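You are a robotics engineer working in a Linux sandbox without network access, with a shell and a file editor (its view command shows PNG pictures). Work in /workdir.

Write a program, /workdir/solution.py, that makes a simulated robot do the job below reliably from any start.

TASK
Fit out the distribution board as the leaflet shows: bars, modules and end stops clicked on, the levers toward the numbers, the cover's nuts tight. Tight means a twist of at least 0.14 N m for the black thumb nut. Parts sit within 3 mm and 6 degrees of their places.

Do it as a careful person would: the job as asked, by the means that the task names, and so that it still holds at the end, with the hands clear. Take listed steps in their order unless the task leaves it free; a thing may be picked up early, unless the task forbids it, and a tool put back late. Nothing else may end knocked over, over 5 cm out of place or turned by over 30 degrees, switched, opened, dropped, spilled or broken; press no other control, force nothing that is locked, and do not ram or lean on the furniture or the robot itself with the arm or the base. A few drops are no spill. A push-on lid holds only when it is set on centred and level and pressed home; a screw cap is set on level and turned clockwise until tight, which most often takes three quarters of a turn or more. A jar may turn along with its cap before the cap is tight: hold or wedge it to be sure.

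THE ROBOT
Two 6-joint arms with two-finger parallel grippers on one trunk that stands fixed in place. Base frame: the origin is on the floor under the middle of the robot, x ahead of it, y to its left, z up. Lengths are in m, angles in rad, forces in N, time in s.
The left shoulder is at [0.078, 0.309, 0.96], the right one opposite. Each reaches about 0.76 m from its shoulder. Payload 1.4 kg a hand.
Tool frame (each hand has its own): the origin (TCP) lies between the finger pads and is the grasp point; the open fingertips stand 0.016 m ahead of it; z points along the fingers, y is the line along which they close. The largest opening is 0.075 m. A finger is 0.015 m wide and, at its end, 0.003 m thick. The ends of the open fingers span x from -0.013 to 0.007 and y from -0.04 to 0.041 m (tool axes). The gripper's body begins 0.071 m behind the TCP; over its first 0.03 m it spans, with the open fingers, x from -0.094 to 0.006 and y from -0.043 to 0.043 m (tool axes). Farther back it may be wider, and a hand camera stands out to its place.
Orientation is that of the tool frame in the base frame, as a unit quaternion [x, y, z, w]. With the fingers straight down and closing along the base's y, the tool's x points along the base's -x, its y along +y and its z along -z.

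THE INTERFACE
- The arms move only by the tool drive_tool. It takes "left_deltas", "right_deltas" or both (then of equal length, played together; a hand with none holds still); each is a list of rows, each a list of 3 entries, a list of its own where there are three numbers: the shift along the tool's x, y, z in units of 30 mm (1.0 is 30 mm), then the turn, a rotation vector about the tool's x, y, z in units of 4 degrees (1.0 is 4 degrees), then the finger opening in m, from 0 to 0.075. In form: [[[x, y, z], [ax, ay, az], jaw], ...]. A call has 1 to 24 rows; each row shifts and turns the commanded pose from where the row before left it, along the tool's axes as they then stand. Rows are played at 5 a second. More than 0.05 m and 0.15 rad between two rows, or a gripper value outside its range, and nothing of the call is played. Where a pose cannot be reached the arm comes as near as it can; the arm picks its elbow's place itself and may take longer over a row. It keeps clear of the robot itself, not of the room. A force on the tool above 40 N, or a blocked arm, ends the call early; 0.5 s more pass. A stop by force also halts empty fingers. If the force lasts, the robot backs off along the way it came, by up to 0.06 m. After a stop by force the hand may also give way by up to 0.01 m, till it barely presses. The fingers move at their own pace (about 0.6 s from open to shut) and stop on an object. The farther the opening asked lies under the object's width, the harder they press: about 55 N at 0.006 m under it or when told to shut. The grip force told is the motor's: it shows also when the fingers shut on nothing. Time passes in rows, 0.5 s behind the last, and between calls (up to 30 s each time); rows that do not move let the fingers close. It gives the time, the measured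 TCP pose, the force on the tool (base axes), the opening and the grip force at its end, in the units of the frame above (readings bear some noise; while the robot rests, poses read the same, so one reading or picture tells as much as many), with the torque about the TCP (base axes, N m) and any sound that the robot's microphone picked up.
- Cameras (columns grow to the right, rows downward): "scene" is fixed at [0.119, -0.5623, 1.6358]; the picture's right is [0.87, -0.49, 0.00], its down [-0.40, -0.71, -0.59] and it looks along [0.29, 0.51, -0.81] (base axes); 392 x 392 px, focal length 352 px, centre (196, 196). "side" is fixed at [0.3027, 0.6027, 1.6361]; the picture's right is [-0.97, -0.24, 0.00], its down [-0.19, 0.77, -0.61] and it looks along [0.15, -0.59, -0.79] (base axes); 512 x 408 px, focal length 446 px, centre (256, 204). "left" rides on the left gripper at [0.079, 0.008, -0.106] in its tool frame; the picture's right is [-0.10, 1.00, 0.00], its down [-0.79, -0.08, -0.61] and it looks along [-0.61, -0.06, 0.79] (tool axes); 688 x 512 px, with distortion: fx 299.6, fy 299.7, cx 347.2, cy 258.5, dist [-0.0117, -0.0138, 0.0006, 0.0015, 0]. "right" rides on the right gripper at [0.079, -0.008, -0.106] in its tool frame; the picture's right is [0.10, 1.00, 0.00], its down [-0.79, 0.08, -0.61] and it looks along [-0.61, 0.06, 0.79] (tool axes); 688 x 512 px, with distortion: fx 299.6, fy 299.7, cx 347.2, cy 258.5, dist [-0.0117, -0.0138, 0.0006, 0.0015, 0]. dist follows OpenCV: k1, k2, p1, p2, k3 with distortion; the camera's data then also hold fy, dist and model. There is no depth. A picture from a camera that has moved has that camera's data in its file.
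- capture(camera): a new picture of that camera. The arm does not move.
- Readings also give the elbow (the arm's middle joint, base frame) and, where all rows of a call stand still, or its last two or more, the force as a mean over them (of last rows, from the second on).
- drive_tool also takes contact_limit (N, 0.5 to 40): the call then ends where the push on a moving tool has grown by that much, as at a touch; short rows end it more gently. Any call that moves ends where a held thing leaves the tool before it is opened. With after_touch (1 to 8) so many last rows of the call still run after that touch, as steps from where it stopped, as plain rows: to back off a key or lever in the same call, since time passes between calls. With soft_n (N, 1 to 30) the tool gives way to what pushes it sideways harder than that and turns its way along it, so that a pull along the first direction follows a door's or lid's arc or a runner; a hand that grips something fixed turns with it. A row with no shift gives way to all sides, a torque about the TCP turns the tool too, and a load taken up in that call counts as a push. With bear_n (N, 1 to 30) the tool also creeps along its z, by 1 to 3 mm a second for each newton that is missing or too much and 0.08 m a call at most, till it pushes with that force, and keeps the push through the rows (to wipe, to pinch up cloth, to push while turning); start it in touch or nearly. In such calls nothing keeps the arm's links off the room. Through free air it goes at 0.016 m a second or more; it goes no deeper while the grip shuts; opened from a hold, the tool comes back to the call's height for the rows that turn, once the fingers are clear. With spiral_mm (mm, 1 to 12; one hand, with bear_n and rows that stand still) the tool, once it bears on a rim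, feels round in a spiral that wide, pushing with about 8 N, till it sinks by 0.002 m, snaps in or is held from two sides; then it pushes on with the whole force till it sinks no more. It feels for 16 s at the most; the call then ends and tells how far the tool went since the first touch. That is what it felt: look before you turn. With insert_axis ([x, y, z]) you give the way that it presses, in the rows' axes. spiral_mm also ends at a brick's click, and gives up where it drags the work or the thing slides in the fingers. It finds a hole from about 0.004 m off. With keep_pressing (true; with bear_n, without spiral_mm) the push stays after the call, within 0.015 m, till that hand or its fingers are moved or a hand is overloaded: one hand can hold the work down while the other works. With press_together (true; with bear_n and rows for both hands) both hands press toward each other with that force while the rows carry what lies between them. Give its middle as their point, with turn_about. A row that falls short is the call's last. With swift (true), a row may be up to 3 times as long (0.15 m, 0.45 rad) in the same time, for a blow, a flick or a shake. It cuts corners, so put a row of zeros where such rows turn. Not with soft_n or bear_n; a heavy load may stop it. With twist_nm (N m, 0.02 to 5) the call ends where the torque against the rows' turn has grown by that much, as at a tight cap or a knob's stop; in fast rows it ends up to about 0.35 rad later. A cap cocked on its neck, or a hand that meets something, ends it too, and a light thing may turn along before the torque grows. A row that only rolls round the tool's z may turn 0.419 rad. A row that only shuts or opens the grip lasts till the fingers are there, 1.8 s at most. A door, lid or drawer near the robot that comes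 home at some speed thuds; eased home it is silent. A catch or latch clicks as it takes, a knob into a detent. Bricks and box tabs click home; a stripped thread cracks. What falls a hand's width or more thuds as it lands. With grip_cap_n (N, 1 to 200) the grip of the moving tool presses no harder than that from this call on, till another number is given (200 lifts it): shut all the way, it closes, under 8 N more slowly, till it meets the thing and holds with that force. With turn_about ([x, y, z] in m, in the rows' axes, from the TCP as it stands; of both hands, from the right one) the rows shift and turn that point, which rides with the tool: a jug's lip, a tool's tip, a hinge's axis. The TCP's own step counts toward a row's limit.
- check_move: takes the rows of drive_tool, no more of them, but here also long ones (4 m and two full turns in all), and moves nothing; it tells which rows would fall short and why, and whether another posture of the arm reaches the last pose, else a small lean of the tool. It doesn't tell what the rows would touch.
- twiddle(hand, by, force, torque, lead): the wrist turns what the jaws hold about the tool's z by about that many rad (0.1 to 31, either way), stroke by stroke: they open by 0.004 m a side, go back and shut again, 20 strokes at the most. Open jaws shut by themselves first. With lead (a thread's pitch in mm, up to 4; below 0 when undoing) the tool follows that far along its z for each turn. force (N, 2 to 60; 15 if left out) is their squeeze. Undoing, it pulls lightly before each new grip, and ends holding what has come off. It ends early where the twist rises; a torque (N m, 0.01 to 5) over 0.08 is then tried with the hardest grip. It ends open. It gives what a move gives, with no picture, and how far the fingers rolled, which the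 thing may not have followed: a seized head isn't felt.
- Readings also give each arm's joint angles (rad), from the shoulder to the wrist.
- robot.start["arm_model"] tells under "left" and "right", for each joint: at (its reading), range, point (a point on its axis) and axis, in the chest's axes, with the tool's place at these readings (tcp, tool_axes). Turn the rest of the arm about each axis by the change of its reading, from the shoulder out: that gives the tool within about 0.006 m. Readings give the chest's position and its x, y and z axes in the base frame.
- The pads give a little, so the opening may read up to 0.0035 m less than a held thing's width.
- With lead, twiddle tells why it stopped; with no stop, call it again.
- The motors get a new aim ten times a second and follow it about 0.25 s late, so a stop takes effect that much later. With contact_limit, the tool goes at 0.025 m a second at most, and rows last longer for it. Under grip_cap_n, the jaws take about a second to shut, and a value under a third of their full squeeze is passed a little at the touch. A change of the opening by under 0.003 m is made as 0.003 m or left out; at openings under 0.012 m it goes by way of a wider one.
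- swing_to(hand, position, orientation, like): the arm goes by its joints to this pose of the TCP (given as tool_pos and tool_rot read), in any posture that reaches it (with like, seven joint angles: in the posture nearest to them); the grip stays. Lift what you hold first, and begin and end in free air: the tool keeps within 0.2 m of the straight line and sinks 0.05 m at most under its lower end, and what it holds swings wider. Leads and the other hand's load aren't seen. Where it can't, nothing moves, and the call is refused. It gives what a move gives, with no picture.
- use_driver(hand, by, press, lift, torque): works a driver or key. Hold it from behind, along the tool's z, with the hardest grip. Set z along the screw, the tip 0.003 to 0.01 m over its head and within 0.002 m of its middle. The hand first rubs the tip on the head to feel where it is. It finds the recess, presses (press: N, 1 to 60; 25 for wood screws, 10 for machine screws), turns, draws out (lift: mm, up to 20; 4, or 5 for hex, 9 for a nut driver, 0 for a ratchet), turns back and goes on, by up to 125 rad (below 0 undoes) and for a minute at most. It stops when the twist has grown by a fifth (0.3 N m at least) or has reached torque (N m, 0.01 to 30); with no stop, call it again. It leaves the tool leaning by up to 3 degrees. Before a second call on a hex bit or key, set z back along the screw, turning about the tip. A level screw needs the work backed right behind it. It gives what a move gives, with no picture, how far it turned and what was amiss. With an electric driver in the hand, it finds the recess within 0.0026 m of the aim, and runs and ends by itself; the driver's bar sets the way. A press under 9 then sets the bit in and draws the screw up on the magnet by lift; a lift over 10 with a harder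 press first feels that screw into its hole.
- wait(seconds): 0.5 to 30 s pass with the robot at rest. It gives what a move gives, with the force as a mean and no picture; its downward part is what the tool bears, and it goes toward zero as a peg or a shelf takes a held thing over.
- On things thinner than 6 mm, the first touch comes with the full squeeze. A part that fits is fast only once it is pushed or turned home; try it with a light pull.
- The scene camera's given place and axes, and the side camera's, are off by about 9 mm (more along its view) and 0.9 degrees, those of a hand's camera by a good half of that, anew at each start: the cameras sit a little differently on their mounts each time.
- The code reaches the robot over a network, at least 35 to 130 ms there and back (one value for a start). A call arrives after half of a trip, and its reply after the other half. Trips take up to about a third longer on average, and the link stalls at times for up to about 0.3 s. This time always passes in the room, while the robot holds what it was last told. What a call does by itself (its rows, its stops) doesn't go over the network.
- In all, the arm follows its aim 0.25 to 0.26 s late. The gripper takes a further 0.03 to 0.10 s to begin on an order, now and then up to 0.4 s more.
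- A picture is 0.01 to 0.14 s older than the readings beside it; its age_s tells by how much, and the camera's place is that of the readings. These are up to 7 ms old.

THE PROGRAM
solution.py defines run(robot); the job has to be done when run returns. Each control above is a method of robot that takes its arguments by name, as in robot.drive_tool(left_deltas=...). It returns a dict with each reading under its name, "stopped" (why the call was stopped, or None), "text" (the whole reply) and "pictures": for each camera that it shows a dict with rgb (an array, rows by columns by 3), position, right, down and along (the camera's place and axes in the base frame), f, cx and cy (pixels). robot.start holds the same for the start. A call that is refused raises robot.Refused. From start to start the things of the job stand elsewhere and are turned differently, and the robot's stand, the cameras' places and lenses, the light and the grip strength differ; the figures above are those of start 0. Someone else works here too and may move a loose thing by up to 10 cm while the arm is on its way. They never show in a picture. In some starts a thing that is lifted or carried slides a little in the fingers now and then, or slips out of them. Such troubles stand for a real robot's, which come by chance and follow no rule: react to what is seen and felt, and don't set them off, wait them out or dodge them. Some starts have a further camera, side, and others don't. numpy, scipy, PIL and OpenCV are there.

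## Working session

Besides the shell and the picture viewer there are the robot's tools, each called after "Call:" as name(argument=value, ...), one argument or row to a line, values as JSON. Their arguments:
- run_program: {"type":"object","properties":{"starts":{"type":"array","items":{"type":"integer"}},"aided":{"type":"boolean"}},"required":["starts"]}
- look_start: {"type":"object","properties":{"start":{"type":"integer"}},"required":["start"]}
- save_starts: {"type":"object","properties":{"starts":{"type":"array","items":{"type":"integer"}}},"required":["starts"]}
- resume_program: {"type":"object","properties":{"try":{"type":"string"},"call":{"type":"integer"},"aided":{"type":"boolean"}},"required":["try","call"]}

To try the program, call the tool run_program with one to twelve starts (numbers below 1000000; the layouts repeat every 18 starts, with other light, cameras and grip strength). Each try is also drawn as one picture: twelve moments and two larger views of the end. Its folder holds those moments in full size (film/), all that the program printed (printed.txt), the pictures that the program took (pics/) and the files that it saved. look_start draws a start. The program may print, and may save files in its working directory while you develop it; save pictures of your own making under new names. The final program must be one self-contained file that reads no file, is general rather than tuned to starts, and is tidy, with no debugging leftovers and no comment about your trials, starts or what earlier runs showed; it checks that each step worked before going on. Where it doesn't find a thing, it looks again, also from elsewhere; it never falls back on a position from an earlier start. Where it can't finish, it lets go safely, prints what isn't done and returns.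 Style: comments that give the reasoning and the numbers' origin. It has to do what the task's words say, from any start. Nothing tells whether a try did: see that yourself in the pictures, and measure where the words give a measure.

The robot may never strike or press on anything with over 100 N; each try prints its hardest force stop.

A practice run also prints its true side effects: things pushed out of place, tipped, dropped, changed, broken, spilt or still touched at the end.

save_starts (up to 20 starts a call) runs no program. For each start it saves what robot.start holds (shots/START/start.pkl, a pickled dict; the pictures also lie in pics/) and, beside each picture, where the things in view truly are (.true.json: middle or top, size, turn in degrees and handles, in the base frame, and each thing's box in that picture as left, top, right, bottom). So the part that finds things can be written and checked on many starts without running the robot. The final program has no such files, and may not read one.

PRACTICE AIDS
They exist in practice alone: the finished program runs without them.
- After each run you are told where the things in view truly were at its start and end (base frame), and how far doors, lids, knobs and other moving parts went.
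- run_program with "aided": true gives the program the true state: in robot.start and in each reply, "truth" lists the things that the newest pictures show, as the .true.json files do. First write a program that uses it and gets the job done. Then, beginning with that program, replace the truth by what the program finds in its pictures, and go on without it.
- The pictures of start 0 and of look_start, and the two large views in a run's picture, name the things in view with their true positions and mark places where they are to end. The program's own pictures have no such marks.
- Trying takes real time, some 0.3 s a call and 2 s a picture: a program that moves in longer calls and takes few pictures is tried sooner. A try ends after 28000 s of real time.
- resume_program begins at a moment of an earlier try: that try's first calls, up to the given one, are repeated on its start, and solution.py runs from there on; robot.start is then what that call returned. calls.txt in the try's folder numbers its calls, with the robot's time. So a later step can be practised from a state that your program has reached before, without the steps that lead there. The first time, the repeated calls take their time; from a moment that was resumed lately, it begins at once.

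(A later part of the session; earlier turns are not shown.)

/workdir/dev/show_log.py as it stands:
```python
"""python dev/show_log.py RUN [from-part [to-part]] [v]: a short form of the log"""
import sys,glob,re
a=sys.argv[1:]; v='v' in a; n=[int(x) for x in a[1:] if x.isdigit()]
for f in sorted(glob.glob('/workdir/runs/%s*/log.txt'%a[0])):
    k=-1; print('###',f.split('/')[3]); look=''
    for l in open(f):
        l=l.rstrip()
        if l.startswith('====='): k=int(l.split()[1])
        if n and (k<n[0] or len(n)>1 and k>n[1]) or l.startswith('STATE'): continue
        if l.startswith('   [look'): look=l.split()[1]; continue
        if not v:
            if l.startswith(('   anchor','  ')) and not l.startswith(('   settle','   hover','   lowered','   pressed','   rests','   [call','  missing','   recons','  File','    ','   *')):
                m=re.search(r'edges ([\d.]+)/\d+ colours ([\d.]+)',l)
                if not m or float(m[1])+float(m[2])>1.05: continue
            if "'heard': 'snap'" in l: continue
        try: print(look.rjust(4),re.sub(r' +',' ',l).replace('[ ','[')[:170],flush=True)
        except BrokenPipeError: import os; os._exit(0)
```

```bash
cd /workdir; python dev/show_log.py 035_start5 17 | grep -v "settle\|\* twist 0.[01]\|\* twist -0" | cut -c1-200 | head -70; python dev/show_log.py 035_start3 18 | cut -c1-200 | head -30
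```

```text
### 035_start5
     ===== 17 cover
     PLAN cover piR32/6~25 fiR20/6 0.8 t=28 call 29 cpu 36
  33 cover: the fingers do not get round the cover
  33 PLAN cover piR36/6~20 fiR30/6 1.0 t=67 call 35 cpu 37
  45 PLAN cover fiR32/6 0.4 t=77 call 45 cpu 39
  52  hover off [0.1 0.4 16.8] turn [0.4 -0.7 -0. ] F [-4.5 -2.7 -3.7] w 7.7 [0.484 -0.041 0.814]
  52  lowered off [-0.6 -0.5 -1.6] turn [0. -0.2 0.2] F [-1.3 -1.2 3.5] w 7.7 [0.485 -0.04 0.797]
  52  pressed off [-0.6 -0.2 -1.1] turn [0. -0.2 0.2] F [6.6 3. 0.1] w 7.7 [0.485 -0.04 0.797] False
  61  rests [-0.912 -0.293 -0.186] [-0.034 -0.25 -0.008] 1.45
  61 ===== 18 thumb nut
  61 PLAN thumb nut piL10/22 fiL10/22 0.1 t=96 call 61 cpu 42
  69 PLAN thumb nut fiL10/22 0.1 t=110 call 69 cpu 43
  76  hover off [0.9 -0.9 8. ] turn [-0.3 -0.6 0. ] F [-6.3 3.4 -1.3] w 20.6 [0.487 0.092 0.83 ]
  76  lowered off [-0.6 -1.2 3.3] turn [-0. 0. -0.1] F [-3.1 2.5 3.9] w 20.6 [0.487 0.092 0.826]
  76  pressed off [-1.5 -0.7 1.3] turn [-0.1 0.3 -0.1] F [4.4 -1.7 0.5] w 20.6 [0.485 0.093 0.823] False
  86  rests [-1.986 -0.014 1.424] [0.443 -0.139 -1.439] 1.48
  86 PLAN stroke left 168 tilt 0
  88  * twist 0.33 z 0.00 hand [0.866 -1.727 11.775] [8.4 -5.1 2.5] w 20.6 [0.485 0.093 0.817]
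  88  * twist 0.34 z 0.00 hand [1.557 0.238 8.496] [-9.3 4.8 0.7] w 20.9 [0.485 0.093 0.817]
  88  * full grip twist 0.48 [-18.0]
  88  * full grip twist 0.30 [-18.0]
  88  * full grip twist 0.57 [-21.0]
 221  * nut ends [-1.285 -0.127 1.561] 0.91
 221 ===== 19 thumb nut
 221 PLAN thumb nut piR40/22 fiR40/22 1.7 t=379 call 221 cpu 49
 224  locate thumb nut edges 0.00/0 colours 0.00 shown 0.00 [0. 0. 0.] [0. 0. 0.]
 224  locate thumb nut edges 0.00/0 colours 0.00 shown 0.00 [0. 0. 0.] [0. 0. 0.]
 224 thumb nut: the thumb nut is not where it was
 224 SURVEY
 224  missing []
 224 PLAN thumb nut piR40/22 fiR40/22 2.0 t=416 call 245 cpu 84
 247  locate thumb nut edges 0.54/8 colours 0.25 shown 0.04 [-0.962 0.678 -0.167] [0.005 0.01 0.002]
 247  locate thumb nut edges 0.73/12 colours 0.25 shown 0.03 [-1.733 0.641 -0.067] [0.006 0.003 4.087]
 247 thumb nut: the thumb nut is not where it was
 247 SURVEY
 247  missing []
 247 PLAN thumb nut piR40/22 fiR40/22 1.7 t=476 call 268 cpu 116
 270  locate thumb nut edges 0.37/23 colours 0.24 shown 0.18 [-3.41 4.238 -0.335] [0.025 0.031 -0.017]
 270  locate thumb nut edges 0.38/23 colours 0.24 shown 0.18 [-6.797 4.058 -0.071] [0.003 0.008 -1.453]
 270 thumb nut: the thumb nut is not where it was
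 270  [call 279 drive_tool] None {'right hand out of reach, approached as far as the arm can': 'row 5 (row 5: the arm would meet the other arm; short by 0.011 m and 0.035 rad)
 270  reconsidered leakage breaker main switch 1.5302824218285895
 270 SURVEY
 270  missing []
 270 PLAN thumb nut piR40/22 fiR40/22 1.9 t=537 call 291 cpu 150
 294  locate thumb nut edges 0.00/0 colours 0.00 shown 0.00 [0. 0. 0.] [0. 0. 0.]
 294  locate thumb nut edges 0.00/0 colours 0.00 shown 0.00 [0. 0. 0.] [0. 0. 0.]
 294 thumb nut: the thumb nut is not where it was
 294  [call 303 drive_tool] None {'left hand out of reach, approached as far as the arm can': 'row 4 (row 4: the arm would meet the other arm; short by 0.016 m and 0.052 rad)'
 294 SURVEY
 294  missing []
 294 PLAN thumb nut piR40/22 fiR40/22 2.1 t=598 call 315 cpu 183
 318  locate thumb nut edges 0.00/0 colours 0.00 shown 0.00 [0. 0. 0.] [0. 0. 0.]
 318  locate thumb nut edges 0.00/0 colours 0.00 shown 0.00 [0. 0. 0.] [0. 0. 0.]
 318 thumb nut: the thumb nut is not where it was
 318 SURVEY
 318  missing []
 318 GAVE UP thumb nut
 318 wall 1052 cpu 212
### 035_start3
     ===== 18 thumb nut
     PLAN thumb nut piL30/22 fiL30/22 0.8 t=86 call 51 cpu 39
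  62 PLAN thumb nut fiL29/22 0.7 t=101 call 62 cpu 40
  67  settle 4 [0.023 0.692 -0.402] miss 0.7 room 0.90 [-2.6 0.9 -1.6]
  67  hover off [0. 0.7 6.6] turn [0.3 0.4 0.1] F [-2.6 0.9 -1.6] w 20.7 [0.535 -0.005 0.83 ]
  67  lowered off [0.6 -1.4 -0.6] turn [-0.3 -0.1 -0.1] F [7.2 -4.3 1.1] w 20.7 [0.535 -0.007 0.823]
  67  pressed off [0.6 -1.2 -0.4] turn [-0.2 -0.1 -0. ] F [-1.6 0.5 0.3] w 20.7 [0.535 -0.007 0.823] False
  77  rests [-1.35 1.42 1.07] [-0.246 0.05 0.538] 1.61
  77 thumb nut: no hand can turn the nut
  77 thumb nut: no hand can turn the nut
  77 thumb nut: no hand can turn the nut
  77 thumb nut: no hand can turn the nut
  77 thumb nut: no hand can turn the nut
  77 thumb nut: no hand can turn the nut
  77 thumb nut: no hand can turn the nut
  77 thumb nut: no hand can turn the nut
  77 thumb nut: no hand can turn the nut
  77 GAVE UP thumb nut
  77 wall 253 cpu 43
```

```bash
cd /workdir; cat src/i_scene.py; cat dev/show_log.py
```

```text
# ---------------------------------------------------------------------------
# What is known of the scene, and how pictures improve it
# ---------------------------------------------------------------------------
def calibrate_camera(arm, shots):
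    """Where the camera truly sits on the hand, from the outlines of the fingers at some openings."""
    along, pivot = arm.mount[:3, 2], arm.mount[:3, 3]
    doubt = spread(4.5, 0.4)
    doubt[:3, :3] += np.outer(along, along) * (6 * MM) ** 2
    backdrop, T = pose((0, 0, 0.6), DOWN), arm.mount
    for _ in range(2):
        T, covariance, scores = pose(T[:3, 3], arm.mount[:3, :3]), doubt, []
        for picture, jaw in shots:
            found = fit(View(picture, T), fingers_at(FINGERS, np.eye(4), jaw), [Body(PALMS[arm.side], np.eye(4))],
                        backdrop, pivot, covariance + spread(0.1, 0.01))
            T, covariance = inv(found.move) @ T, found.covariance
            scores.append(found.score)
    if np.median(scores) < 0.5:
        raise Trouble("the %s camera does not show its fingers clearly" % arm.name)
    arm.mount = T


def pose_doubt(thing, shift, turn):
    """The covariance of a loose thing's pose, from so many mm and degrees in the ways in which it is free."""
    return spread((shift, shift, 0.01), (0.01, 0.01, turn)) if thing.flat else spread(shift, 1.5 * turn)


class Scene:
    def __init__(self, calibration, arms):
        self.calibration, self.arms = calibration, arms
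        self.base = Thing(BASE_KIND, calibration.board())
        self.fixtures = []  # the busbar's stand and the leaflet
        self.table_low, self.table_high = np.array([-0.3, -0.6]), np.array([0.38, 0.6])  # in the board's frame
        self.things = []

    def view(self, arm, picture=None):
        """A new picture of a hand's camera."""
        view = View(picture or arm.picture(), None)
        view.arm, view.q, view.jaw = arm, arm.q, arm.width
        view.other_q, view.other_jaw = arm.other.q, arm.other.width
        self.place_camera(view)
        return view

    def place_camera(self, view):
        arm = view.arm
        tool, other = self.calibration.tool(arm.side, view.q), self.calibration.tool(-arm.side, view.other_q)
        view.T = tool @ arm.mount
        arm.carry()
        view.hand = (fingers_at(FINGER_MASKS, tool, view.jaw) + fingers_at(FINGER_MASKS, other, view.other_jaw)
                     + [Body(PALMS[arm.side], tool), Body(PALMS[-arm.side], other)])

    def board_parts(self):
        return [self.base] + [thing for thing in self.things if thing.fitted]

    def anchor(self, view):
        """Learn the arm's errors from the base and the parts fitted to it."""
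        calibration, pivot = self.calibration, self.base.T[:3, 3]
        calibration.move_to(view.arm.side, view.q)
        self.place_camera(view)
        H = -calibration.sensitivity(view.arm.side, view.q, pivot)
        prior = H @ calibration.P @ H.T + spread(0.1, 0.02)
        found = fit(view, self.board_parts(), [t for t in self.things if not t.fitted], TABLE, pivot, prior, True)
        if found.score > 0.45 and found.count > 60:
            calibration.learn(H, prior, found.twist, found.covariance)
            self.place_camera(view)
        return found

    def sight_base(self, view, guesses, doubt):
        """The best fit of the base from some guesses of its pose, as a sighting for the calibration; or None."""
        fits = [(fit(view, [Body(BASE, T)], [], TABLE, T[:3, 3], spread(20, 5), True, search=doubt), T) for T in guesses]
        fits = [(found.score, found, T) for found, T in fits if found.count > 120 and found.score > 0.52]
        if fits:
            _, found, T = max(fits, key=lambda entry: entry[0])
            return view.arm.side, view.q, view.arm.mount @ inv(view.T) @ found.move @ T, found.covariance
        return None

    def calibrate(self, views):
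        """Find the base in the survey's views, and from that the errors of both arms."""
        sightings = {}
        for view in views:
            self.place_camera(view)
            if any(seen.arm is view.arm for seen in sightings):
                # The slots in the rail repeat every 18 mm, so a fit can catch one slot off.
                guesses = [self.base.T @ pose((0, dy * MM, 0)) for dy in (0, 18, -18)]
            else:
                table = TableMap([view], TABLE, (0.3, -0.45), (0.75, 0.45))
                guesses = [T for _, T in table.candidates(BASE_KIND, BASE_KIND.rests[0], 4, angles=np.arange(-24, 25, 3) * DEG)]
            sighting = self.sight_base(view, guesses, spread((8, 8, 10), 1.5))
            if sighting:
                sightings[view] = sighting
                self.calibration.refit(sightings.values())
                self.base.T = self.calibration.board()
        if len({view.arm for view in sightings}) < 2:
            raise Trouble("the base is not seen by both hands")
        for view in views:
            self.place_camera(view)
        again = [self.sight_base(view, [self.base.T], spread(3, 0.5)) for view in views]
        self.calibration.refit([sighting for sighting in again if sighting])
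        self.base.T = self.calibration.board()
        self.calibration.fix_board()

    def others(self, thing):
        return [other for other in [self.base] + self.fixtures + self.things if other is not thing]

    def best_views(self, views, thing, count):
        """The views that show a thing largest and least hidden."""
        others, ranked = self.others(thing), []
        points = apply(thing.T, thing.shape.points[::max(1, len(thing.shape.points) // 25)])
        for view in views:
            rays = points - view.T[:3, 3]
            reach = np.linalg.norm(rays, axis=1)
            rays /= reach[:, None]
            shown = view.inside(view.project(points), 6) & (rays @ view.T[:3, 2] > 0.4)
            if shown.mean() > 0.5:
                shown &= cast(others + view.hand, view.T[:3, 3], rays, TABLE)[0] > reach - 3 * MM
                ranked.append((shown.mean() ** 2 / reach.mean(), view))
        return [view for worth, view in sorted(ranked, key=lambda entry: -entry[0])[:count] if worth > 0.4]

    def try_pose(self, views, kind, T, flat=True):
        """Refine a guess in the best views. Gives the thing and a score: edges plus colours, 2 at the most."""
        thing = Thing(kind, T)
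        thing.flat = flat
        views, others = self.best_views(views, thing, 3), self.others(None)
        doubt, scores = pose_doubt(thing, 4, min(8.0, 0.35 / kind.shape.radius)), [(0.0, 1e-3)]
        for view in views + views[:1] * (not flat):
            pivot = thing.middle()
            prior = doubt + spread(1.2, 0.3)
            found = fit(view, [thing], others, TABLE, pivot, prior)
            colours, shown = colour_match(view, Body(kind.shape, found.move @ thing.T), others)
            scores.append((found.score + colours, shown + 0.05))
            if found.score > 0.4:
                gain = doubt @ np.linalg.inv(prior)
                thing.T = twisted(thing.T, gain @ found.twist, pivot)
                doubt = doubt - gain @ (prior - found.covariance) @ gain.T + pose_doubt(thing, 0.5, 0.5)
        scores, weights = np.transpose(scores)
        return thing, float(scores @ weights / weights.sum())

    def try_propped(self, views, thing):
        """A thing that lies on the base or the stand is higher than on the table, and may lean: try some ways."""
        long_axis = thing.T[:3, np.argmax(thing.shape.high - thing.shape.low)]
        tried = []
        for lean in (0, 25, -25):
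            T = twisted(thing.T, np.concatenate([3 * MM * Z, long_axis * lean * DEG]), thing.middle())
            while clearance([Body(thing.shape, T)], [self.base] + self.fixtures[:1]) < -2 * MM:
                T = shifted(T, 2 * MM * Z)
            tried.append(self.try_pose(views, thing.kind, T, False))
        return max(tried, key=lambda entry: entry[1])

    def missing(self, kind):
        return kind.count - sum(thing.kind is kind for thing in self.things)

    def search(self, views, kinds, rests=slice(None), in_base=False, enough=1.2):
        """Add the missing things of some kinds. Kinds that look alike compete for each place."""
        if not any(self.missing(kind) for kind in kinds):
            return
        taken, tried = self.things + self.fixtures[1:] + [self.base] * (not in_base), []
        table = TableMap(views, self.base.T, self.table_low, self.table_high, taken)
        for kind in kinds:
            for rest in kind.rests[rests] if self.missing(kind) else ():
                guesses = table.candidates(kind, rest, self.missing(kind) + 2, taken)
                for score, T in guesses:
                    if score > 0.55 * guesses[0][0]:
                        tried.append(self.try_pose(views, kind, T))
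                        if clearance(tried[-1][:1], [self.base] + self.fixtures[:1]) < -1 * MM and in_base:
                            tried[-1] = self.try_propped(views, tried[-1][0])
        for thing, score in sorted(tried, key=lambda entry: -entry[1]):
            if score > enough and self.missing(thing.kind) and all(overlap(thing, other) < 0.3 for other in self.things):
                self.things.append(thing)
                thing.score = score
                self.reconsider(views, thing)

    def agreement(self, views, body, others):
        """How well edges and colours agree with a body that is already in place, 2 at the most."""
        scores = [fit(view, [body], others, TABLE, body.middle(), spread(1.0, 0.5)).score + colour_match(view, body, others)[0]
                  for view in views]
        return sum(scores) / max(len(scores), 1)

    def reconsider(self, views, thing):
        """Change a thing for a look-alike that suits the views better. Gives whether it changed."""
        views, others = self.best_views(views, thing, 6), self.others(thing)
        best, change = self.agreement(views, thing, others) + 0.03, None
        for kind, T in look_alikes(thing):
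            if kind is thing.kind or self.missing(kind) or any(t.kind is kind and not t.fitted for t in self.things):
                score = self.agreement(views, Body(kind.shape, T), others)
                if score > best:
                    best, change = score, (kind, T)
        if change:
            if DEBUG: print('   reconsidered', thing.kind.name, change[0].name, best)
            kind, thing.T = change
            if kind is not thing.kind and not self.missing(kind):
                twin = next(t for t in self.things if t.kind is kind and not t.fitted)
                twin.kind, twin.shape = thing.kind, thing.shape
            thing.kind, thing.shape = kind, kind.shape
        return bool(change)

    def find_fixtures(self, views):
        """The table's edges, the leaflet behind the board, and the stand in front of it."""
        table = TableMap(views, self.base.T, self.table_low, self.table_high)
        wood = table.layer(0, WOOD) > 210
        xs, ys = table.places[:, 0, 0], table.places[0, :, 1]
        rows, columns = xs[wood.mean(1) > 0.2], ys[wood.mean(0) > 0.15]
        self.table_low, self.table_high = np.array([rows[0], columns[0]]), np.array([rows[-1], columns[-1]])
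        # The leaflet is 0.4 m wide and leans back by 20 degrees from a line 0.3 m behind the board's middle.
        bare = np.convolve(wood[(xs > 0.31) & (xs < 0.34)].mean(0), np.ones(int(0.4 / table.CELL)), "same")
        y = ys[np.where(np.abs(ys) < 0.1, bare, np.inf).argmin()] / MM
        leaflet = Shape([Solid([(x, y + dy, z) for x, z in ((297, 0), (405, 310), (480, 0)) for dy in (-220, 220)], "unknown")], 8)
        stand = Body(REST, self.base.T @ pose((-0.135, 0, 0)))
        for view in self.best_views(views, stand, 2):
            found = fit(view, [stand], [self.base], TABLE, stand.middle(), spread((3, 3, 0.3), (0.1, 0.1, 2)))
            if found.score > 0.4:
                stand.T = found.move @ stand.T
        self.fixtures = [stand, Body(leaflet, self.base.T)]

    def find_things(self, views):
        """Look for all that is missing, first in the ways in which each thing usually lies."""
        breakers = [KINDS[band + " breaker"] for band in ("yellow", "blue", "red", "green")]
        self.search(views, [KINDS["cover"]])
        self.search(views, breakers, slice(1))
        self.search(views, [KINDS["busbar"]], in_base=True, enough=1.0)
        for names in (("blue bar", "green bar"), ("main switch", "leakage breaker", "blank module"),
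                      ("end stop", "cable entry", "thumb nut")):
            self.search(views, [KINDS[name] for name in names])
        self.search(views, list(KINDS.values()), enough=1.0)

    def locate(self, view, thing, shift=3.0, turn=4.0):
        """Measure a loose thing anew; it may be so many mm and degrees from where it is believed. Gives its score."""
        calibration, pivot, others = self.calibration, thing.middle(), self.others(thing)
        H = -calibration.sensitivity(view.arm.side, view.q, pivot)
        doubt = pose_doubt(thing, shift, turn)
        prior = H @ calibration.P @ H.T + doubt + spread(0.1, 0.05)
        found = fit(view, [thing], others, TABLE, pivot, prior)
        colours, shown = colour_match(view, Body(thing.shape, found.move @ thing.T), others)
        if found.score > 0.4 and found.score + colours > 0.9:
            calibration.learn(H, prior, found.twist, found.covariance)
            thing.T = twisted(thing.T, doubt @ np.linalg.solve(prior, found.twist), pivot)
            if view.arm.other.held is thing:
                view.arm.other.grip = inv(view.arm.other.tool()) @ thing.T
            self.place_camera(view)
        if DEBUG: print('   locate', thing.kind.name, 'edges %.2f/%d colours %.2f shown %.2f' % (found.score, found.count, colours, shown), found.twist[:3] / MM, found.twist[3:] / DEG)
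        return found.score + colours

    def fit_held(self, view, grip, doubt):
        """The best grip within about `doubt` mm or degrees of a given one, and its score. The flat jaws leave a thing
        little freedom but to slide and swivel."""
        thing, tool = view.arm.held, view.T @ inv(view.arm.mount)
        body, axes = Body(thing.shape, tool @ grip), np.kron(np.eye(2), tool[:3, :3])
        pivot = body.middle()
        prior = axes @ spread((doubt, 0.4, doubt), np.array([0.4, 1.4, 0.4]) * doubt) @ axes.T
        found = fit(view, [body], self.others(thing), TABLE, pivot, moved_covariance(prior, apply(tool, PAD), pivot))
        # Only its apparent size tells its distance, and bevelled edges make that 0.3 mm unsure. So a change of
        # distance is believed as far as the thing is seen to have slid across the picture too.
        ray, twist = pivot - view.T[:3, 3], found.twist.copy()
        along = (twist[:3] @ unit(ray)) * unit(ray)
        unsure, slid = 0.3 * MM * norm(ray) / thing.shape.radius, norm(twist[:3] - along) + 0.3 * MM
        twist[:3] -= along * unsure ** 2 / (unsure ** 2 + slid ** 2)
        return found.score, inv(tool) @ twisted(body.T, twist, pivot)

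    def locate_held(self, view):
        """Measure how the thing sits in the hand. One picture leaves some of that open, so the grip as it was first
        known is kept in mind until another suits the picture clearly better: then the thing has slid."""
        arm = view.arm
        colours, shown = colour_match(view, arm.held, self.others(arm.held))
        if shown < 0.55 * arm.most_shown:
            return
        arm.most_shown = max(arm.most_shown, shown)
        score, grip = self.fit_held(view, arm.first_grip, arm.grip_doubt)
        swivels = (0,) if score > 0.45 else (0, -20, 20)
        tries = [self.fit_held(view, twisted(arm.grip, np.array([0, 0, 0, 0, angle * DEG, 0]), PAD), 5.0) for angle in swivels]
        other_score, other = max(tries, key=lambda entry: entry[0])
        if DEBUG: print('   held', arm.held.kind.name, 'edges %.2f/0 colours %.2f shown %.2f' % (score, colours, shown), grip_change(arm.first_grip, grip), 'wide %.2f' % other_score, grip_change(arm.first_grip, other))
        if other_score > max(score + 0.12, 0.45):
            if DEBUG: print('   * slid', grip_change(arm.first_grip, other), '%.2f %.2f' % (score, other_score))
            arm.grip = arm.first_grip = other
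            arm.grip_doubt = 1.5
        elif score > 0.4:
            arm.grip = grip
        arm.carry()
"""python dev/show_log.py RUN [from-part [to-part]] [v]: a short form of the log"""
import sys,glob,re
a=sys.argv[1:]; v='v' in a; n=[int(x) for x in a[1:] if x.isdigit()]
for f in sorted(glob.glob('/workdir/runs/%s*/log.txt'%a[0])):
    k=-1; print('###',f.split('/')[3]); look=''
    for l in open(f):
        l=l.rstrip()
        if l.startswith('====='): k=int(l.split()[1])
        if n and (k<n[0] or len(n)>1 and k>n[1]) or l.startswith('STATE'): continue
        if l.startswith('   [look'): look=l.split()[1]; continue
        if not v:
            if l.startswith(('   anchor','  ')) and not l.startswith(('   settle','   hover','   lowered','   pressed','   rests','   [call','  missing','   recons','  File','    ','   *')):
                m=re.search(r'edges ([\d.]+)/\d+ colours ([\d.]+)',l)
                if not m or float(m[1])+float(m[2])>1.05: continue
            if "'heard': 'snap'" in l: continue
        try: print(look.rjust(4),re.sub(r' +',' ',l).replace('[ ','[')[:170],flush=True)
        except BrokenPipeError: import os; os._exit(0)
```

```bash
cd /workdir; python dev/looks.py 035_start5 224 247 270 294; cat dev/looks.py; grep -n "thumb nut" runs/035_start5/log.txt | head
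```

```text
"""python dev/looks.py RUN n1 n2 ... : overlays of the believed state on the program's pictures -> tmp/a.png"""
exec(open('/workdir/dev/dv.py').read())
def looks(run):
    f=open(glob.glob('/workdir/runs/%s*/looks.pkl'%run)[0],'rb'); out={}
    while True:
        try: s=pickle.load(f)
        except EOFError: return out
        out[s['n']]=s
def restore(s):
    v=View(dict(rgb=cv2.imdecode(s['jpg'],1)[...,::-1].copy(),f=s['f'][0],fy=s['f'][1],cx=s['centre'][0]+.5,cy=s['centre'][1]+.5,dist=s['k']),s['T'])
    side=1 if s['arm']=='left' else -1
    v.hand=[Body(sh,T) for sh,T in zip(FINGER_MASKS*2+[PALMS[side],PALMS[-side]],s['hand'])]
    things=[]
    for n,T,fitted,flat in s['things']: t=Thing(KINDS[n],T); t.fitted,t.flat=fitted,flat; things.append(t)
    return v,Thing(BASE_KIND,s['base']),things
if __name__=='__main__':
    L=looks(sys.argv[1]); ims=[]; plain='p' in sys.argv; zoom='z' in sys.argv
    for n in [int(a) for a in sys.argv[2:] if a.isdigit()]:
        v,base,things=restore(L[n])
        if plain: im=cv2.resize(v.rgb[::-1,::-1,::-1],None,fx=2 if zoom else 1,fy=2 if zoom else 1,interpolation=cv2.INTER_CUBIC)
        else: im=overlay(v,[base]+things,[],TABLE,s=2 if zoom else 1,full=True)
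        if zoom: im=np.ascontiguousarray(im[256:768,344:1032])
        cv2.putText(im,str(n),(3,16),0,0.6,(0,255,255),2); ims.append(im)
    cv2.imwrite('/workdir/tmp/a.png',grid(ims,min(2,len(ims))))
20:  thumb nut [0.295 0.05  0.747] 1.47
21:  thumb nut [ 0.695 -0.266  0.747] 1.36
60:===== 18 thumb nut
62:PLAN thumb nut piL10/22 fiL10/22 0.1 t=96 call 61 cpu 42
65:   locate thumb nut edges 0.91/77 colours 0.68 shown 1.00 [-0.595  0.134  0.557] [0.095 0.049 0.676]
68:   locate thumb nut edges 0.93/82 colours 0.77 shown 1.00 [-0.399 -0.34   0.395] [0.076 0.039 0.231]
71:   held thumb nut edges 0.96/0 colours 0.69 shown 0.96 [-0.1  0.  -0. ][ 0.  0. -0.] wide 0.97 [-0.1  0.  -0. ][0.7 0.4 0. ]
73:PLAN thumb nut fiL10/22 0.1 t=110 call 69 cpu 43
75:   held thumb nut edges 0.91/0 colours 0.75 shown 0.96 [-0.   0.1 -0. ][-0.   0.3 -0. ] wide 0.91 [-0.   0.1 -0. ][-0.   0.6 -0.1]
78:   held thumb nut edges 0.88/0 colours 0.77 shown 0.96 [-0.  0. -0.][ 0.   0.1 -0. ] wide 0.88 [-0.   0.1 -0. ][ 0.   0.4 -0.1]
```

View /workdir/tmp/a.png

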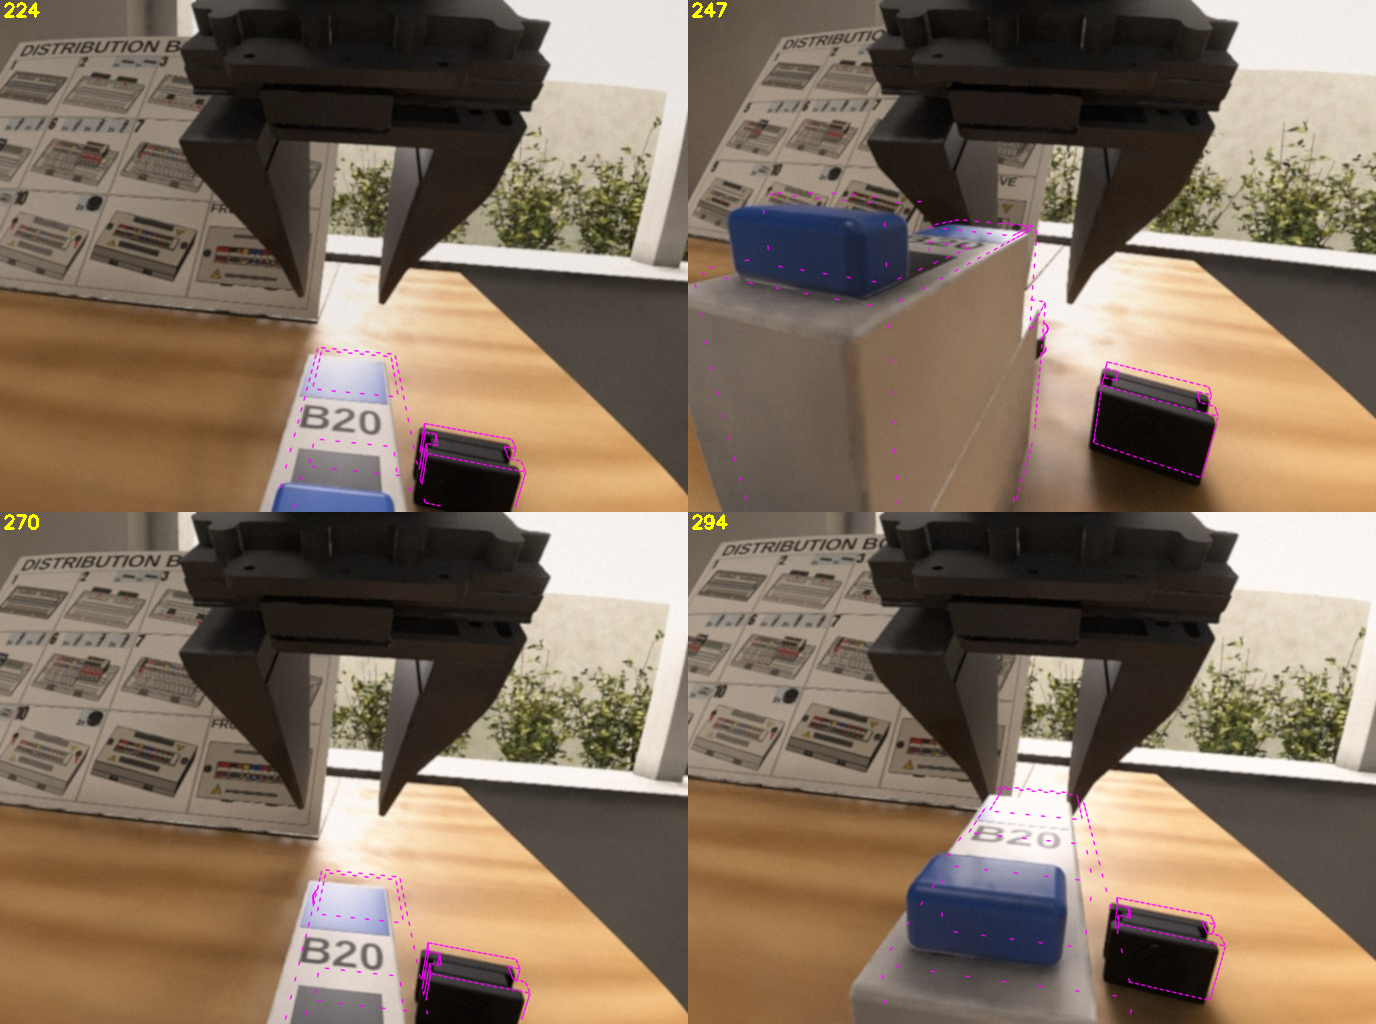

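```bash
cd /workdir; ls runs/035_start0 runs/035_start12; grep -n "STATE" runs/035_start*/log.txt; python dev/show_log.py 035_start12 17 | grep -v "settle\|\* twist 0.[01]\|\* twist -0" | cut -c1-160 | head -50; sed -n 1,200p src/d_vision.py | grep -n "^def \|^class \|    def " ; grep -n "^def \|^class \|    def " src/b_solids.py src/h_things.py src/f_calibration.py src/a_geom.py
```

```text
runs/035_start0:
calls.txt
film
film.png
log.txt
looks.pkl
moves.pkl
p17.state
p18.state
p19.state
p20.state
pics
printed.txt
solution.py

runs/035_start12:
calls.txt
film
film.png
log.txt
looks.pkl
moves.pkl
p17.state
p18.state
p19.state
p20.state
pics
printed.txt
solution.py
runs/035_start0/log.txt:25:STATE p17 at call 29 t 30.8
runs/035_start0/log.txt:53:STATE p18 at call 51 t 89.3
runs/035_start0/log.txt:155:STATE p19 at call 247 t 434.6
runs/035_start0/log.txt:252:STATE p20 at call 434 t 758.2
runs/035_start12/log.txt:24:STATE p17 at call 29 t 27.9
runs/035_start12/log.txt:72:STATE p18 at call 67 t 104.4
runs/035_start12/log.txt:166:STATE p19 at call 240 t 400.1
runs/035_start12/log.txt:298:STATE p20 at call 489 t 832.7
runs/035_start3/log.txt:24:STATE p17 at call 29 t 28.6
runs/035_start3/log.txt:52:STATE p18 at call 51 t 86.1
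runs/035_start5/log.txt:24:STATE p17 at call 29 t 27.7
runs/035_start5/log.txt:61:STATE p18 at call 61 t 96.5
runs/035_start5/log.txt:151:STATE p19 at call 221 t 378.9
### 035_start12
     ===== 17 cover
     PLAN cover piR32/6~25 fiR20/6 0.8 t=28 call 29 cpu 44
  33 cover: the fingers do not get round the cover
  33 PLAN cover piR32/6~25 fiR20/6 0.9 t=68 call 35 cpu 46
  37 PLAN cover piR32/6~25 fiR20/6 1.2 t=70 call 37 cpu 47
  47 PLAN cover fiR23/6 0.2 t=79 call 47 cpu 48
  52 cover: something is in the way of the cover
  52 PLAN cover fiR22/6 0.2 t=90 call 54 cpu 50
  61  hover off [0.2 0.3 18.3] turn [0.1 0. -0.1] F [6.6 2. -3.9] w 7.6 [0.485 -0.041 0.815]
  61  lowered off [0.1 0. -0.8] turn [0. -0.1 -0.1] F [2.7 0.2 2.3] w 7.6 [0.485 -0.04 0.797]
  61  pressed off [0.8 -2.2 -0.7] turn [0. -0. -0.3] F [5. 1.8 1.1] w 7.6 [0.485 -0.04 0.797] False
  67  rests [-0.252 0.155 -0.237] [-0.048 0.195 -0.224] 1.60
  67 ===== 18 thumb nut
  67 PLAN thumb nut piL10/22 fiL10/22 0.4 t=104 call 67 cpu 52
  76 PLAN thumb nut fiL10/22 0.2 t=119 call 76 cpu 54
  83  hover off [2.2 -1.2 10.2] turn [-0.4 -1. 0. ] F [4.5 -1.1 1.5] w 20.6 [0.487 0.092 0.833]
  83  lowered off [1.8 -0.1 5.4] turn [-0.3 -0.7 0. ] F [5.6 -2.4 2.1] w 20.6 [0.486 0.092 0.828]
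  83  pressed off [0.6 1. 0.4] turn [0. -0.3 -0. ] F [-5.7 2.6 -2. ] w 20.6 [0.485 0.093 0.823] False
  93  rests [-0.479 0.348 0.703] [0.311 -0.293 -2.253] 1.51
  93 PLAN stroke left 168 tilt 10
  95  * twist 0.32 z 0.00 hand [-0.02 -1.269 9.451] [3.2 -3. -0.8] w 20.4 [0.485 0.093 0.817]
  95  * twist 0.40 z 0.00 hand [2.848 -0.466 9.849] [8.3 -4.8 0.5] w 20.9 [0.485 0.093 0.817]
  95  * full grip twist 0.61 [-32.0]
  95  * full grip twist 0.30 [-33.0]
  95  * full grip twist 0.47 [-33.0]
  95  [call 237 drive_tool] None {'left hand out of reach, approached as far as the arm can': "row 1 (row 1: the arm can't take that pose from this posture; sho
 240  * nut ends [-0.347 0.222 0.469] 0.91
 240 ===== 19 thumb nut
 240 PLAN thumb nut piR10/22 fiR10/22 0.1 t=400 call 240 cpu 57
 252 PLAN thumb nut fiR10/22 0.1 t=416 call 252 cpu 59
 256  hover off [0.5 0.2 7.4] turn [0.1 -0.3 0.1] F [-0.4 -0.8 0. ] w 20.6 [0.485 0.093 0.817]
 256  lowered off [0.6 -2. 1.5] turn [-0.1 -0. -0.2] F [-0.6 -0.1 5.2] w 20.6 [0.485 0.093 0.817]
 256  pressed off [0.8 -1.8 2.1] turn [-0.2 -0.1 -0.2] F [6.6 1.5 0.8] w 20.6 [0.485 0.093 0.817] False
 256  hover off [-0.3 -0.1 7.3] turn [-0.2 0.2 -0. ] F [6.9 0.4 0.3] w 20.6 [0.485 0.093 0.817]
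 256  lowered off [0.6 -0.1 3.7] turn [-0.1 -0. 0. ] F [-0.2 -0.9 2.8] w 20.6 [0.485 0.093 0.817]
 256  pressed off [0.4 -0.7 2.3] turn [-0.2 0.2 0. ] F [-2.4 -1.4 0. ] w 20.6 [0.485 0.093 0.817] False
 256  hover off [2.3 0.2 8.3] turn [-0.1 -0.2 -0.1] F [4. 0.4 -0.1] w 20.7 [0.485 0.093 0.817]
 256  lowered off [0.3 -1.2 1.5] turn [-0.1 -0.1 0. ] F [-0.5 -1.5 4. ] w 20.6 [0.485 0.093 0.817]
 256  pressed off [1. -2.3 1.9] turn [-0.2 -0.1 -0. ] F [2.1 0.5 0.1] w 20.6 [0.485 0.093 0.817] False
 276  rests [-0.305 -0.686 1.62 ] [0.035 0.539 -1.304] 1.52
 276 PLAN stroke right 168 tilt 0
 278  * twist 0.28 z 0.00 hand [-0.041 1.54 9.749] [8.3 2.2 -0.5] w 20.9 [0.485 0.093 0.817]
 278  * twist 0.38 z 0.00 hand [1.721 1.9 10.187] [2. 2.5 0.2] w 20.7 [0.485 0.093 0.817]
 278  * twist 0.21 z 0.00 hand [1.378 -0.719 10.359] [1.1 -0.4 -0.5] w 20.6 [0.485 0.093 0.817]
 278  * twist 0.27 z 0.00 hand [1.477 -0.508 9.905] [8.8 0.9 -0.5] w 20.7 [0.485 0.093 0.817]
 278  * twist 0.31 z 0.00 hand [0.979 1.795 11.209] [-11.6 -4.6 0.4] w 20.7 [0.485 0.093 0.817]
 278  * twist 0.24 z 0.00 hand [5.991 3.074 11.571] [-5.8 -1.4 1. ] w 20.4 [0.485 0.093 0.817]
 278  [call 416 drive_tool] stopped in row 6 (right hand): the held thing left the tool; the commanded pose is now the measured one {'stopped in row 6 (right ha
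 278 thumb nut: the right arm was stopped: stopped in row 6 (right hand): the held thing left the tool; the commanded pose is now the measured one
12:class View:
15:    def __init__(self, picture, T):
27:    def distort(self, xy):
34:    def project(self, P):
38:    def rays(self, uv):
46:    def inside(self, uv, border=3):
49:    def sample(self, uv, image=None):
55:class Edges:
58:    def __init__(self, view, bodies, others, table, limit=450):
103:    def __len__(self):
106:    def in_picture(self, view, P):
115:    def strength(self, change):
123:    def measure(self, view, P, span):
148:class Fit:
151:    def __init__(self, twist, pivot, covariance, score, count):
156:def coarse_search(view, edges, pivot, prior):
190:def fit(view, bodies, others, table, pivot, prior, carry=False, start=None, search=None):
src/b_solids.py:20:class Solid:
src/b_solids.py:23:    def __init__(self, points, paint, print_only=False, smooth=False):
src/b_solids.py:29:    def edges(self):
src/b_solids.py:39:def box(xs, ys, zs, paint, print_only=False):
src/b_solids.py:43:def decal(xs, ys, z, paint, layer=1):
src/b_solids.py:47:def rod(x, y, radius, zs, paint, sides=12, print_only=False):
src/b_solids.py:52:class Shape:
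src/b_solids.py:53:    def __init__(self, solids, spacing=3.0):
src/b_solids.py:80:    def depth(self, P):
src/b_solids.py:85:    def cast(self, origin, rays):
src/b_solids.py:100:class Body:
src/b_solids.py:103:    def __init__(self, shape, T):
src/b_solids.py:106:    def middle(self):
src/b_solids.py:110:def cast(bodies, origin, rays, table):
src/b_solids.py:131:def clearance(bodies, obstacles, enough=0.03):
src/h_things.py:10:class Kind:
src/h_things.py:13:    def __init__(self, name, count, shape, rests, same=()):
src/h_things.py:18:    def resting(self, R):
src/h_things.py:39:class Thing(Body):
src/h_things.py:40:    def __init__(self, kind, T):
src/h_things.py:47:def look_alikes(thing):
src/h_things.py:58:def footprint(body):
src/h_things.py:62:def overlap(a, b):
src/h_things.py:68:class TableMap:
src/h_things.py:76:    def __init__(self, views, T, low, high, known=()):
src/h_things.py:83:    def uncovered(self, view, known):
src/h_things.py:94:    def layer(self, level, family):
src/h_things.py:116:    def candidates(self, kind, rest, count, taken=(), angles=None):
src/f_calibration.py:7:class Calibration:
src/f_calibration.py:15:    def __init__(self):
src/f_calibration.py:22:    def board(self):
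src/f_calibration.py:25:    def zeros(self, side):
src/f_calibration.py:30:    def fading(self, side, q):
src/f_calibration.py:33:    def tool(self, side, q, x=None):
src/f_calibration.py:42:    def rough_motors(self, side, T):
src/f_calibration.py:47:    def motors(self, side, T):
src/f_calibration.py:58:    def move_to(self, side, q):
src/f_calibration.py:67:    def sensitivity(self, side, q, pivot):
src/f_calibration.py:76:    def board_sensitivity(self, pivot):
src/f_calibration.py:82:    def learn(self, H, prior, twist, covariance):
src/f_calibration.py:89:    def refit(self, sightings):
src/f_calibration.py:111:    def fix_board(self):
src/a_geom.py:21:def rx(a):
src/a_geom.py:26:def ry(a):
src/a_geom.py:31:def rz(a):
src/a_geom.py:36:def skew(v):
src/a_geom.py:40:def cross(a, b):
src/a_geom.py:44:def norm(v):
src/a_geom.py:48:def unit(v):
src/a_geom.py:52:def rot(v):
src/a_geom.py:60:def rotvec(R):
src/a_geom.py:68:def pose(p=(0, 0, 0), R=None):
src/a_geom.py:76:def inv(T):
src/a_geom.py:80:def apply(T, P):
src/a_geom.py:84:def shifted(T, d):
src/a_geom.py:88:def twisted(T, twist, pivot=None):
src/a_geom.py:94:def twist_between(A, B):
src/a_geom.py:99:def blend(A, B, s):
src/a_geom.py:103:def frame(y, z):
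src/a_geom.py:108:def heading(T, axis=0):
```

```bash
cd /workdir; sed -n 75,144p src/b_solids.py; sed -n 1,75p src/h_things.py; grep -n "def colour_match" -A28 src/d_vision.py
```

```text
                    source.append((k, i, j))
        points = np.array(points)
        outside = self.depth(points) > -0.2 * MM
        self.points, self.tangents, self.source = points[outside], np.array(tangents)[outside], np.array(source)[outside]

    def depth(self, P):
        """Signed distance of points to the shape (negative inside; a little short near edges)."""
        d = np.asarray(P, np.float32) @ self.planes[:, :3].T + self.planes[:, 3]
        return np.maximum.reduceat(d, self.first, axis=1).min(1)

    def cast(self, origin, rays):
        """Distance, paint and normal where the rays first meet the shape."""
        slope = rays.astype(np.float32) @ self.planes[:, :3].T
        slope[slope == 0] = 1e-9
        t = -(self.planes[:, :3] @ origin.astype(np.float32) + self.planes[:, 3]) / slope
        entering = np.where(slope < 0, t, np.float32(-np.inf))
        near = np.maximum.reduceat(entering, self.first, axis=1)
        far = np.minimum.reduceat(np.where(slope < 0, np.float32(np.inf), t), self.first, axis=1)
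        near[(near > far) | (near < 0)] = np.inf
        k = near.argmin(1)
        dist = near[np.arange(len(k)), k]
        face = (entering == dist[:, None]).argmax(1)
        return dist, self.paints[k], self.planes[face, :3]


class Body:
    """A shape at a pose."""

    def __init__(self, shape, T):
        self.shape, self.T = shape, T

    def middle(self):
        return apply(self.T, self.shape.middle)


def cast(bodies, origin, rays, table):
    """What unit rays from one point meet first: distance, paint, normal and the body's index (-1: the table)."""
    normal = np.tile(table[:3, 2], (len(rays), 1))
    dist = ((table[:3, 3] - origin) @ table[:3, 2]) / np.minimum(rays @ table[:3, 2], -1e-3)
    paint, owner = np.full(len(rays), PAINT["wood"]), np.full(len(rays), -1)
    for k, body in enumerate(bodies):
        R, shape = body.T[:3, :3], body.shape
        o, d = (origin - body.T[:3, 3]) @ R, rays @ R
        d[d == 0] = 1e-9
        a, b = (shape.low - 1e-4 - o) / d, (shape.high + 1e-4 - o) / d
        enter, leave = np.minimum(a, b).max(1), np.maximum(a, b).min(1)
        chosen = np.nonzero((enter <= leave) & (leave > 0) & (enter < dist))[0]
        for i in range(0, len(chosen), 1500):
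            sel = chosen[i:i + 1500]
            t, p, n = shape.cast(o, d[sel])
            hit = t < dist[sel] + 1e-4 * (owner[sel] < 0)
            sel = sel[hit]
            dist[sel], paint[sel], normal[sel], owner[sel] = t[hit], p[hit], n[hit] @ R.T, k
    return dist, paint, normal, owner


def clearance(bodies, obstacles, enough=0.03):
    """The least gap between two sets of bodies, negative where they overlap; larger gaps than `enough` read as that."""
    least = enough
    for a in bodies:
        for b in obstacles:
            if norm(a.middle() - b.middle()) - a.shape.radius - b.shape.radius < least:
                relative = inv(b.T) @ a.T
                # Two convex solids that overlap have an edge of one inside the other.
                for points, shape in ((apply(relative, a.shape.points), b.shape), (apply(inv(relative), b.shape.points), a.shape)):
                    margin = max(least, 0.0)
                    points = points[((points > shape.low - margin) & (points < shape.high + margin)).all(1)]
                    if len(points):
                        least = min(least, float(shape.depth(points).min()))
    return least


# ---------------------------------------------------------------------------
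# Kinds of things, and finding them on the table
# ---------------------------------------------------------------------------
HALF_TURN = pose(R=rz(math.pi))
UPRIGHT, ON_FLANK, ON_FACE = [np.eye(3)], [rx(90 * DEG), rx(-90 * DEG)], [ry(90 * DEG), ry(-90 * DEG)]


class Kind:
    """A shape, how many there are, the ways in which it comes to lie, and the turns that leave it the same."""

    def __init__(self, name, count, shape, rests, same=()):
        self.name, self.count, self.shape = name, count, shape
        self.same = [np.eye(4)] + list(same)
        self.rests = [self.resting(R) for R in rests]

    def resting(self, R):
        """Its pose when it lies in this way on the plane z = 0, with its middle over the origin."""
        middle = R @ self.shape.middle
        return pose((-middle[0], -middle[1], -(self.shape.corners @ R[2]).min()), R)


BASE_KIND = Kind("base", 1, BASE, UPRIGHT)
KINDS = {kind.name: kind for kind in (
    [Kind("cover", 1, COVER, UPRIGHT, [HALF_TURN])]
    + [Kind(band + " breaker", BANDS[2:].count(band), make_module(18, band), UPRIGHT + ON_FLANK)
       for band in ("yellow", "blue", "red", "green")]
    + [Kind(band + " bar", 1, make_bar(band), UPRIGHT + ON_FACE[:1], [HALF_TURN]) for band in ("blue", "green")]
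    + [Kind("main switch", 1, make_module(36, "red"), UPRIGHT + ON_FLANK),
       Kind("leakage breaker", 1, make_module(36, "black"), UPRIGHT + ON_FLANK),
       Kind("blank module", 1, make_module(18, None), UPRIGHT + ON_FLANK[:1], [HALF_TURN]),
       Kind("busbar", 1, BUSBAR, UPRIGHT + ON_FACE[:1], [HALF_TURN]),
       Kind("end stop", 2, STOP, UPRIGHT + ON_FLANK[:1], [HALF_TURN]),
       Kind("cable entry", 2, ENTRY, UPRIGHT + ON_FACE[:1], [HALF_TURN]),
       Kind("thumb nut", 2, NUT, UPRIGHT)])}


class Thing(Body):
    def __init__(self, kind, T):
        super().__init__(kind.shape, T)
        self.kind = kind
        self.fitted = False
        self.flat = True  # it lies on the bare table, which tells its height and tilt


def look_alikes(thing):
    """Other kinds and poses that would fill nearly the same outline."""
    shape = thing.shape
    if shape is BUSBAR:  # its pins repeat every 18 mm
        return [(thing.kind, thing.T @ pose((0, y * MM, 0))) for y in (-18, 18)]
    if shape.high[2] > 0.072:  # a module with a lever: the other way round, or with another colour
        return [(kind, thing.T @ turn) for kind in KINDS.values() for turn in (np.eye(4), HALF_TURN)
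                if np.allclose(kind.shape.high, shape.high) and (kind is not thing.kind or turn is HALF_TURN)]
    return []


def footprint(body):
    return cv2.convexHull(apply(body.T, body.shape.corners)[:, :2].astype(np.float32))[:, 0]


def overlap(a, b):
    """The share of the smaller footprint that lies in the other."""
    a, b = footprint(a) / MM, footprint(b) / MM
    return cv2.intersectConvexConvex(a, b)[0] / min(cv2.contourArea(a), cv2.contourArea(b))


class TableMap:
    """The colours that some views show at each place and height over the table, on a grid in the frame T.

    What the hands and the known bodies hide or explain is left out. Beside the table all counts as bare.
    """

    CELL, BORDER = 2 * MM, 30

289:def colour_match(view, body, others):
290-    """How well the colours in the body's outline agree with its paints (0 to 1), and how much of it shows (0 to 1)."""
291-    uv = view.project(apply(body.T, body.shape.corners))
292-    low, high = np.maximum(uv.min(0), -200), np.minimum(uv.max(0), view.size + 200)
293-    step = max(1.0, math.sqrt(max(np.prod(high - low), 1) / 1200))
294-    uv = np.mgrid[low[0]:high[0]:step, low[1]:high[1]:step].reshape(2, -1).T
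295-    if len(uv) == 0 or (body.middle() - view.T[:3, 3]) @ view.T[:3, 2] < 0.02:
296-        return 0.0, 0.0
297-    rays = view.rays(uv)
298-    alone = cast([body], view.T[:3, 3], rays, TABLE)[3] == 0
299-    uv, rays = uv[alone & view.inside(uv)], rays[alone & view.inside(uv)]
300-    _, paint, _, owner = cast([body] + list(others) + view.hand, view.T[:3, 3], rays, TABLE)
301-    uv, family = np.round(uv[owner == 0]).astype(int), FAMILY[paint[owner == 0]]
302-    if len(uv) == 0:
303-        return 0.0, 0.0
304-    # A small patch of colour tells as much as a larger white face: weigh each family by the root of its area.
305-    weight = 1 / np.sqrt(np.bincount(family)[family])
306-    return float(colour_chances(view)[family, uv[:, 1], uv[:, 0]] @ weight / weight.sum() / 255), len(uv) / alone.sum()
```

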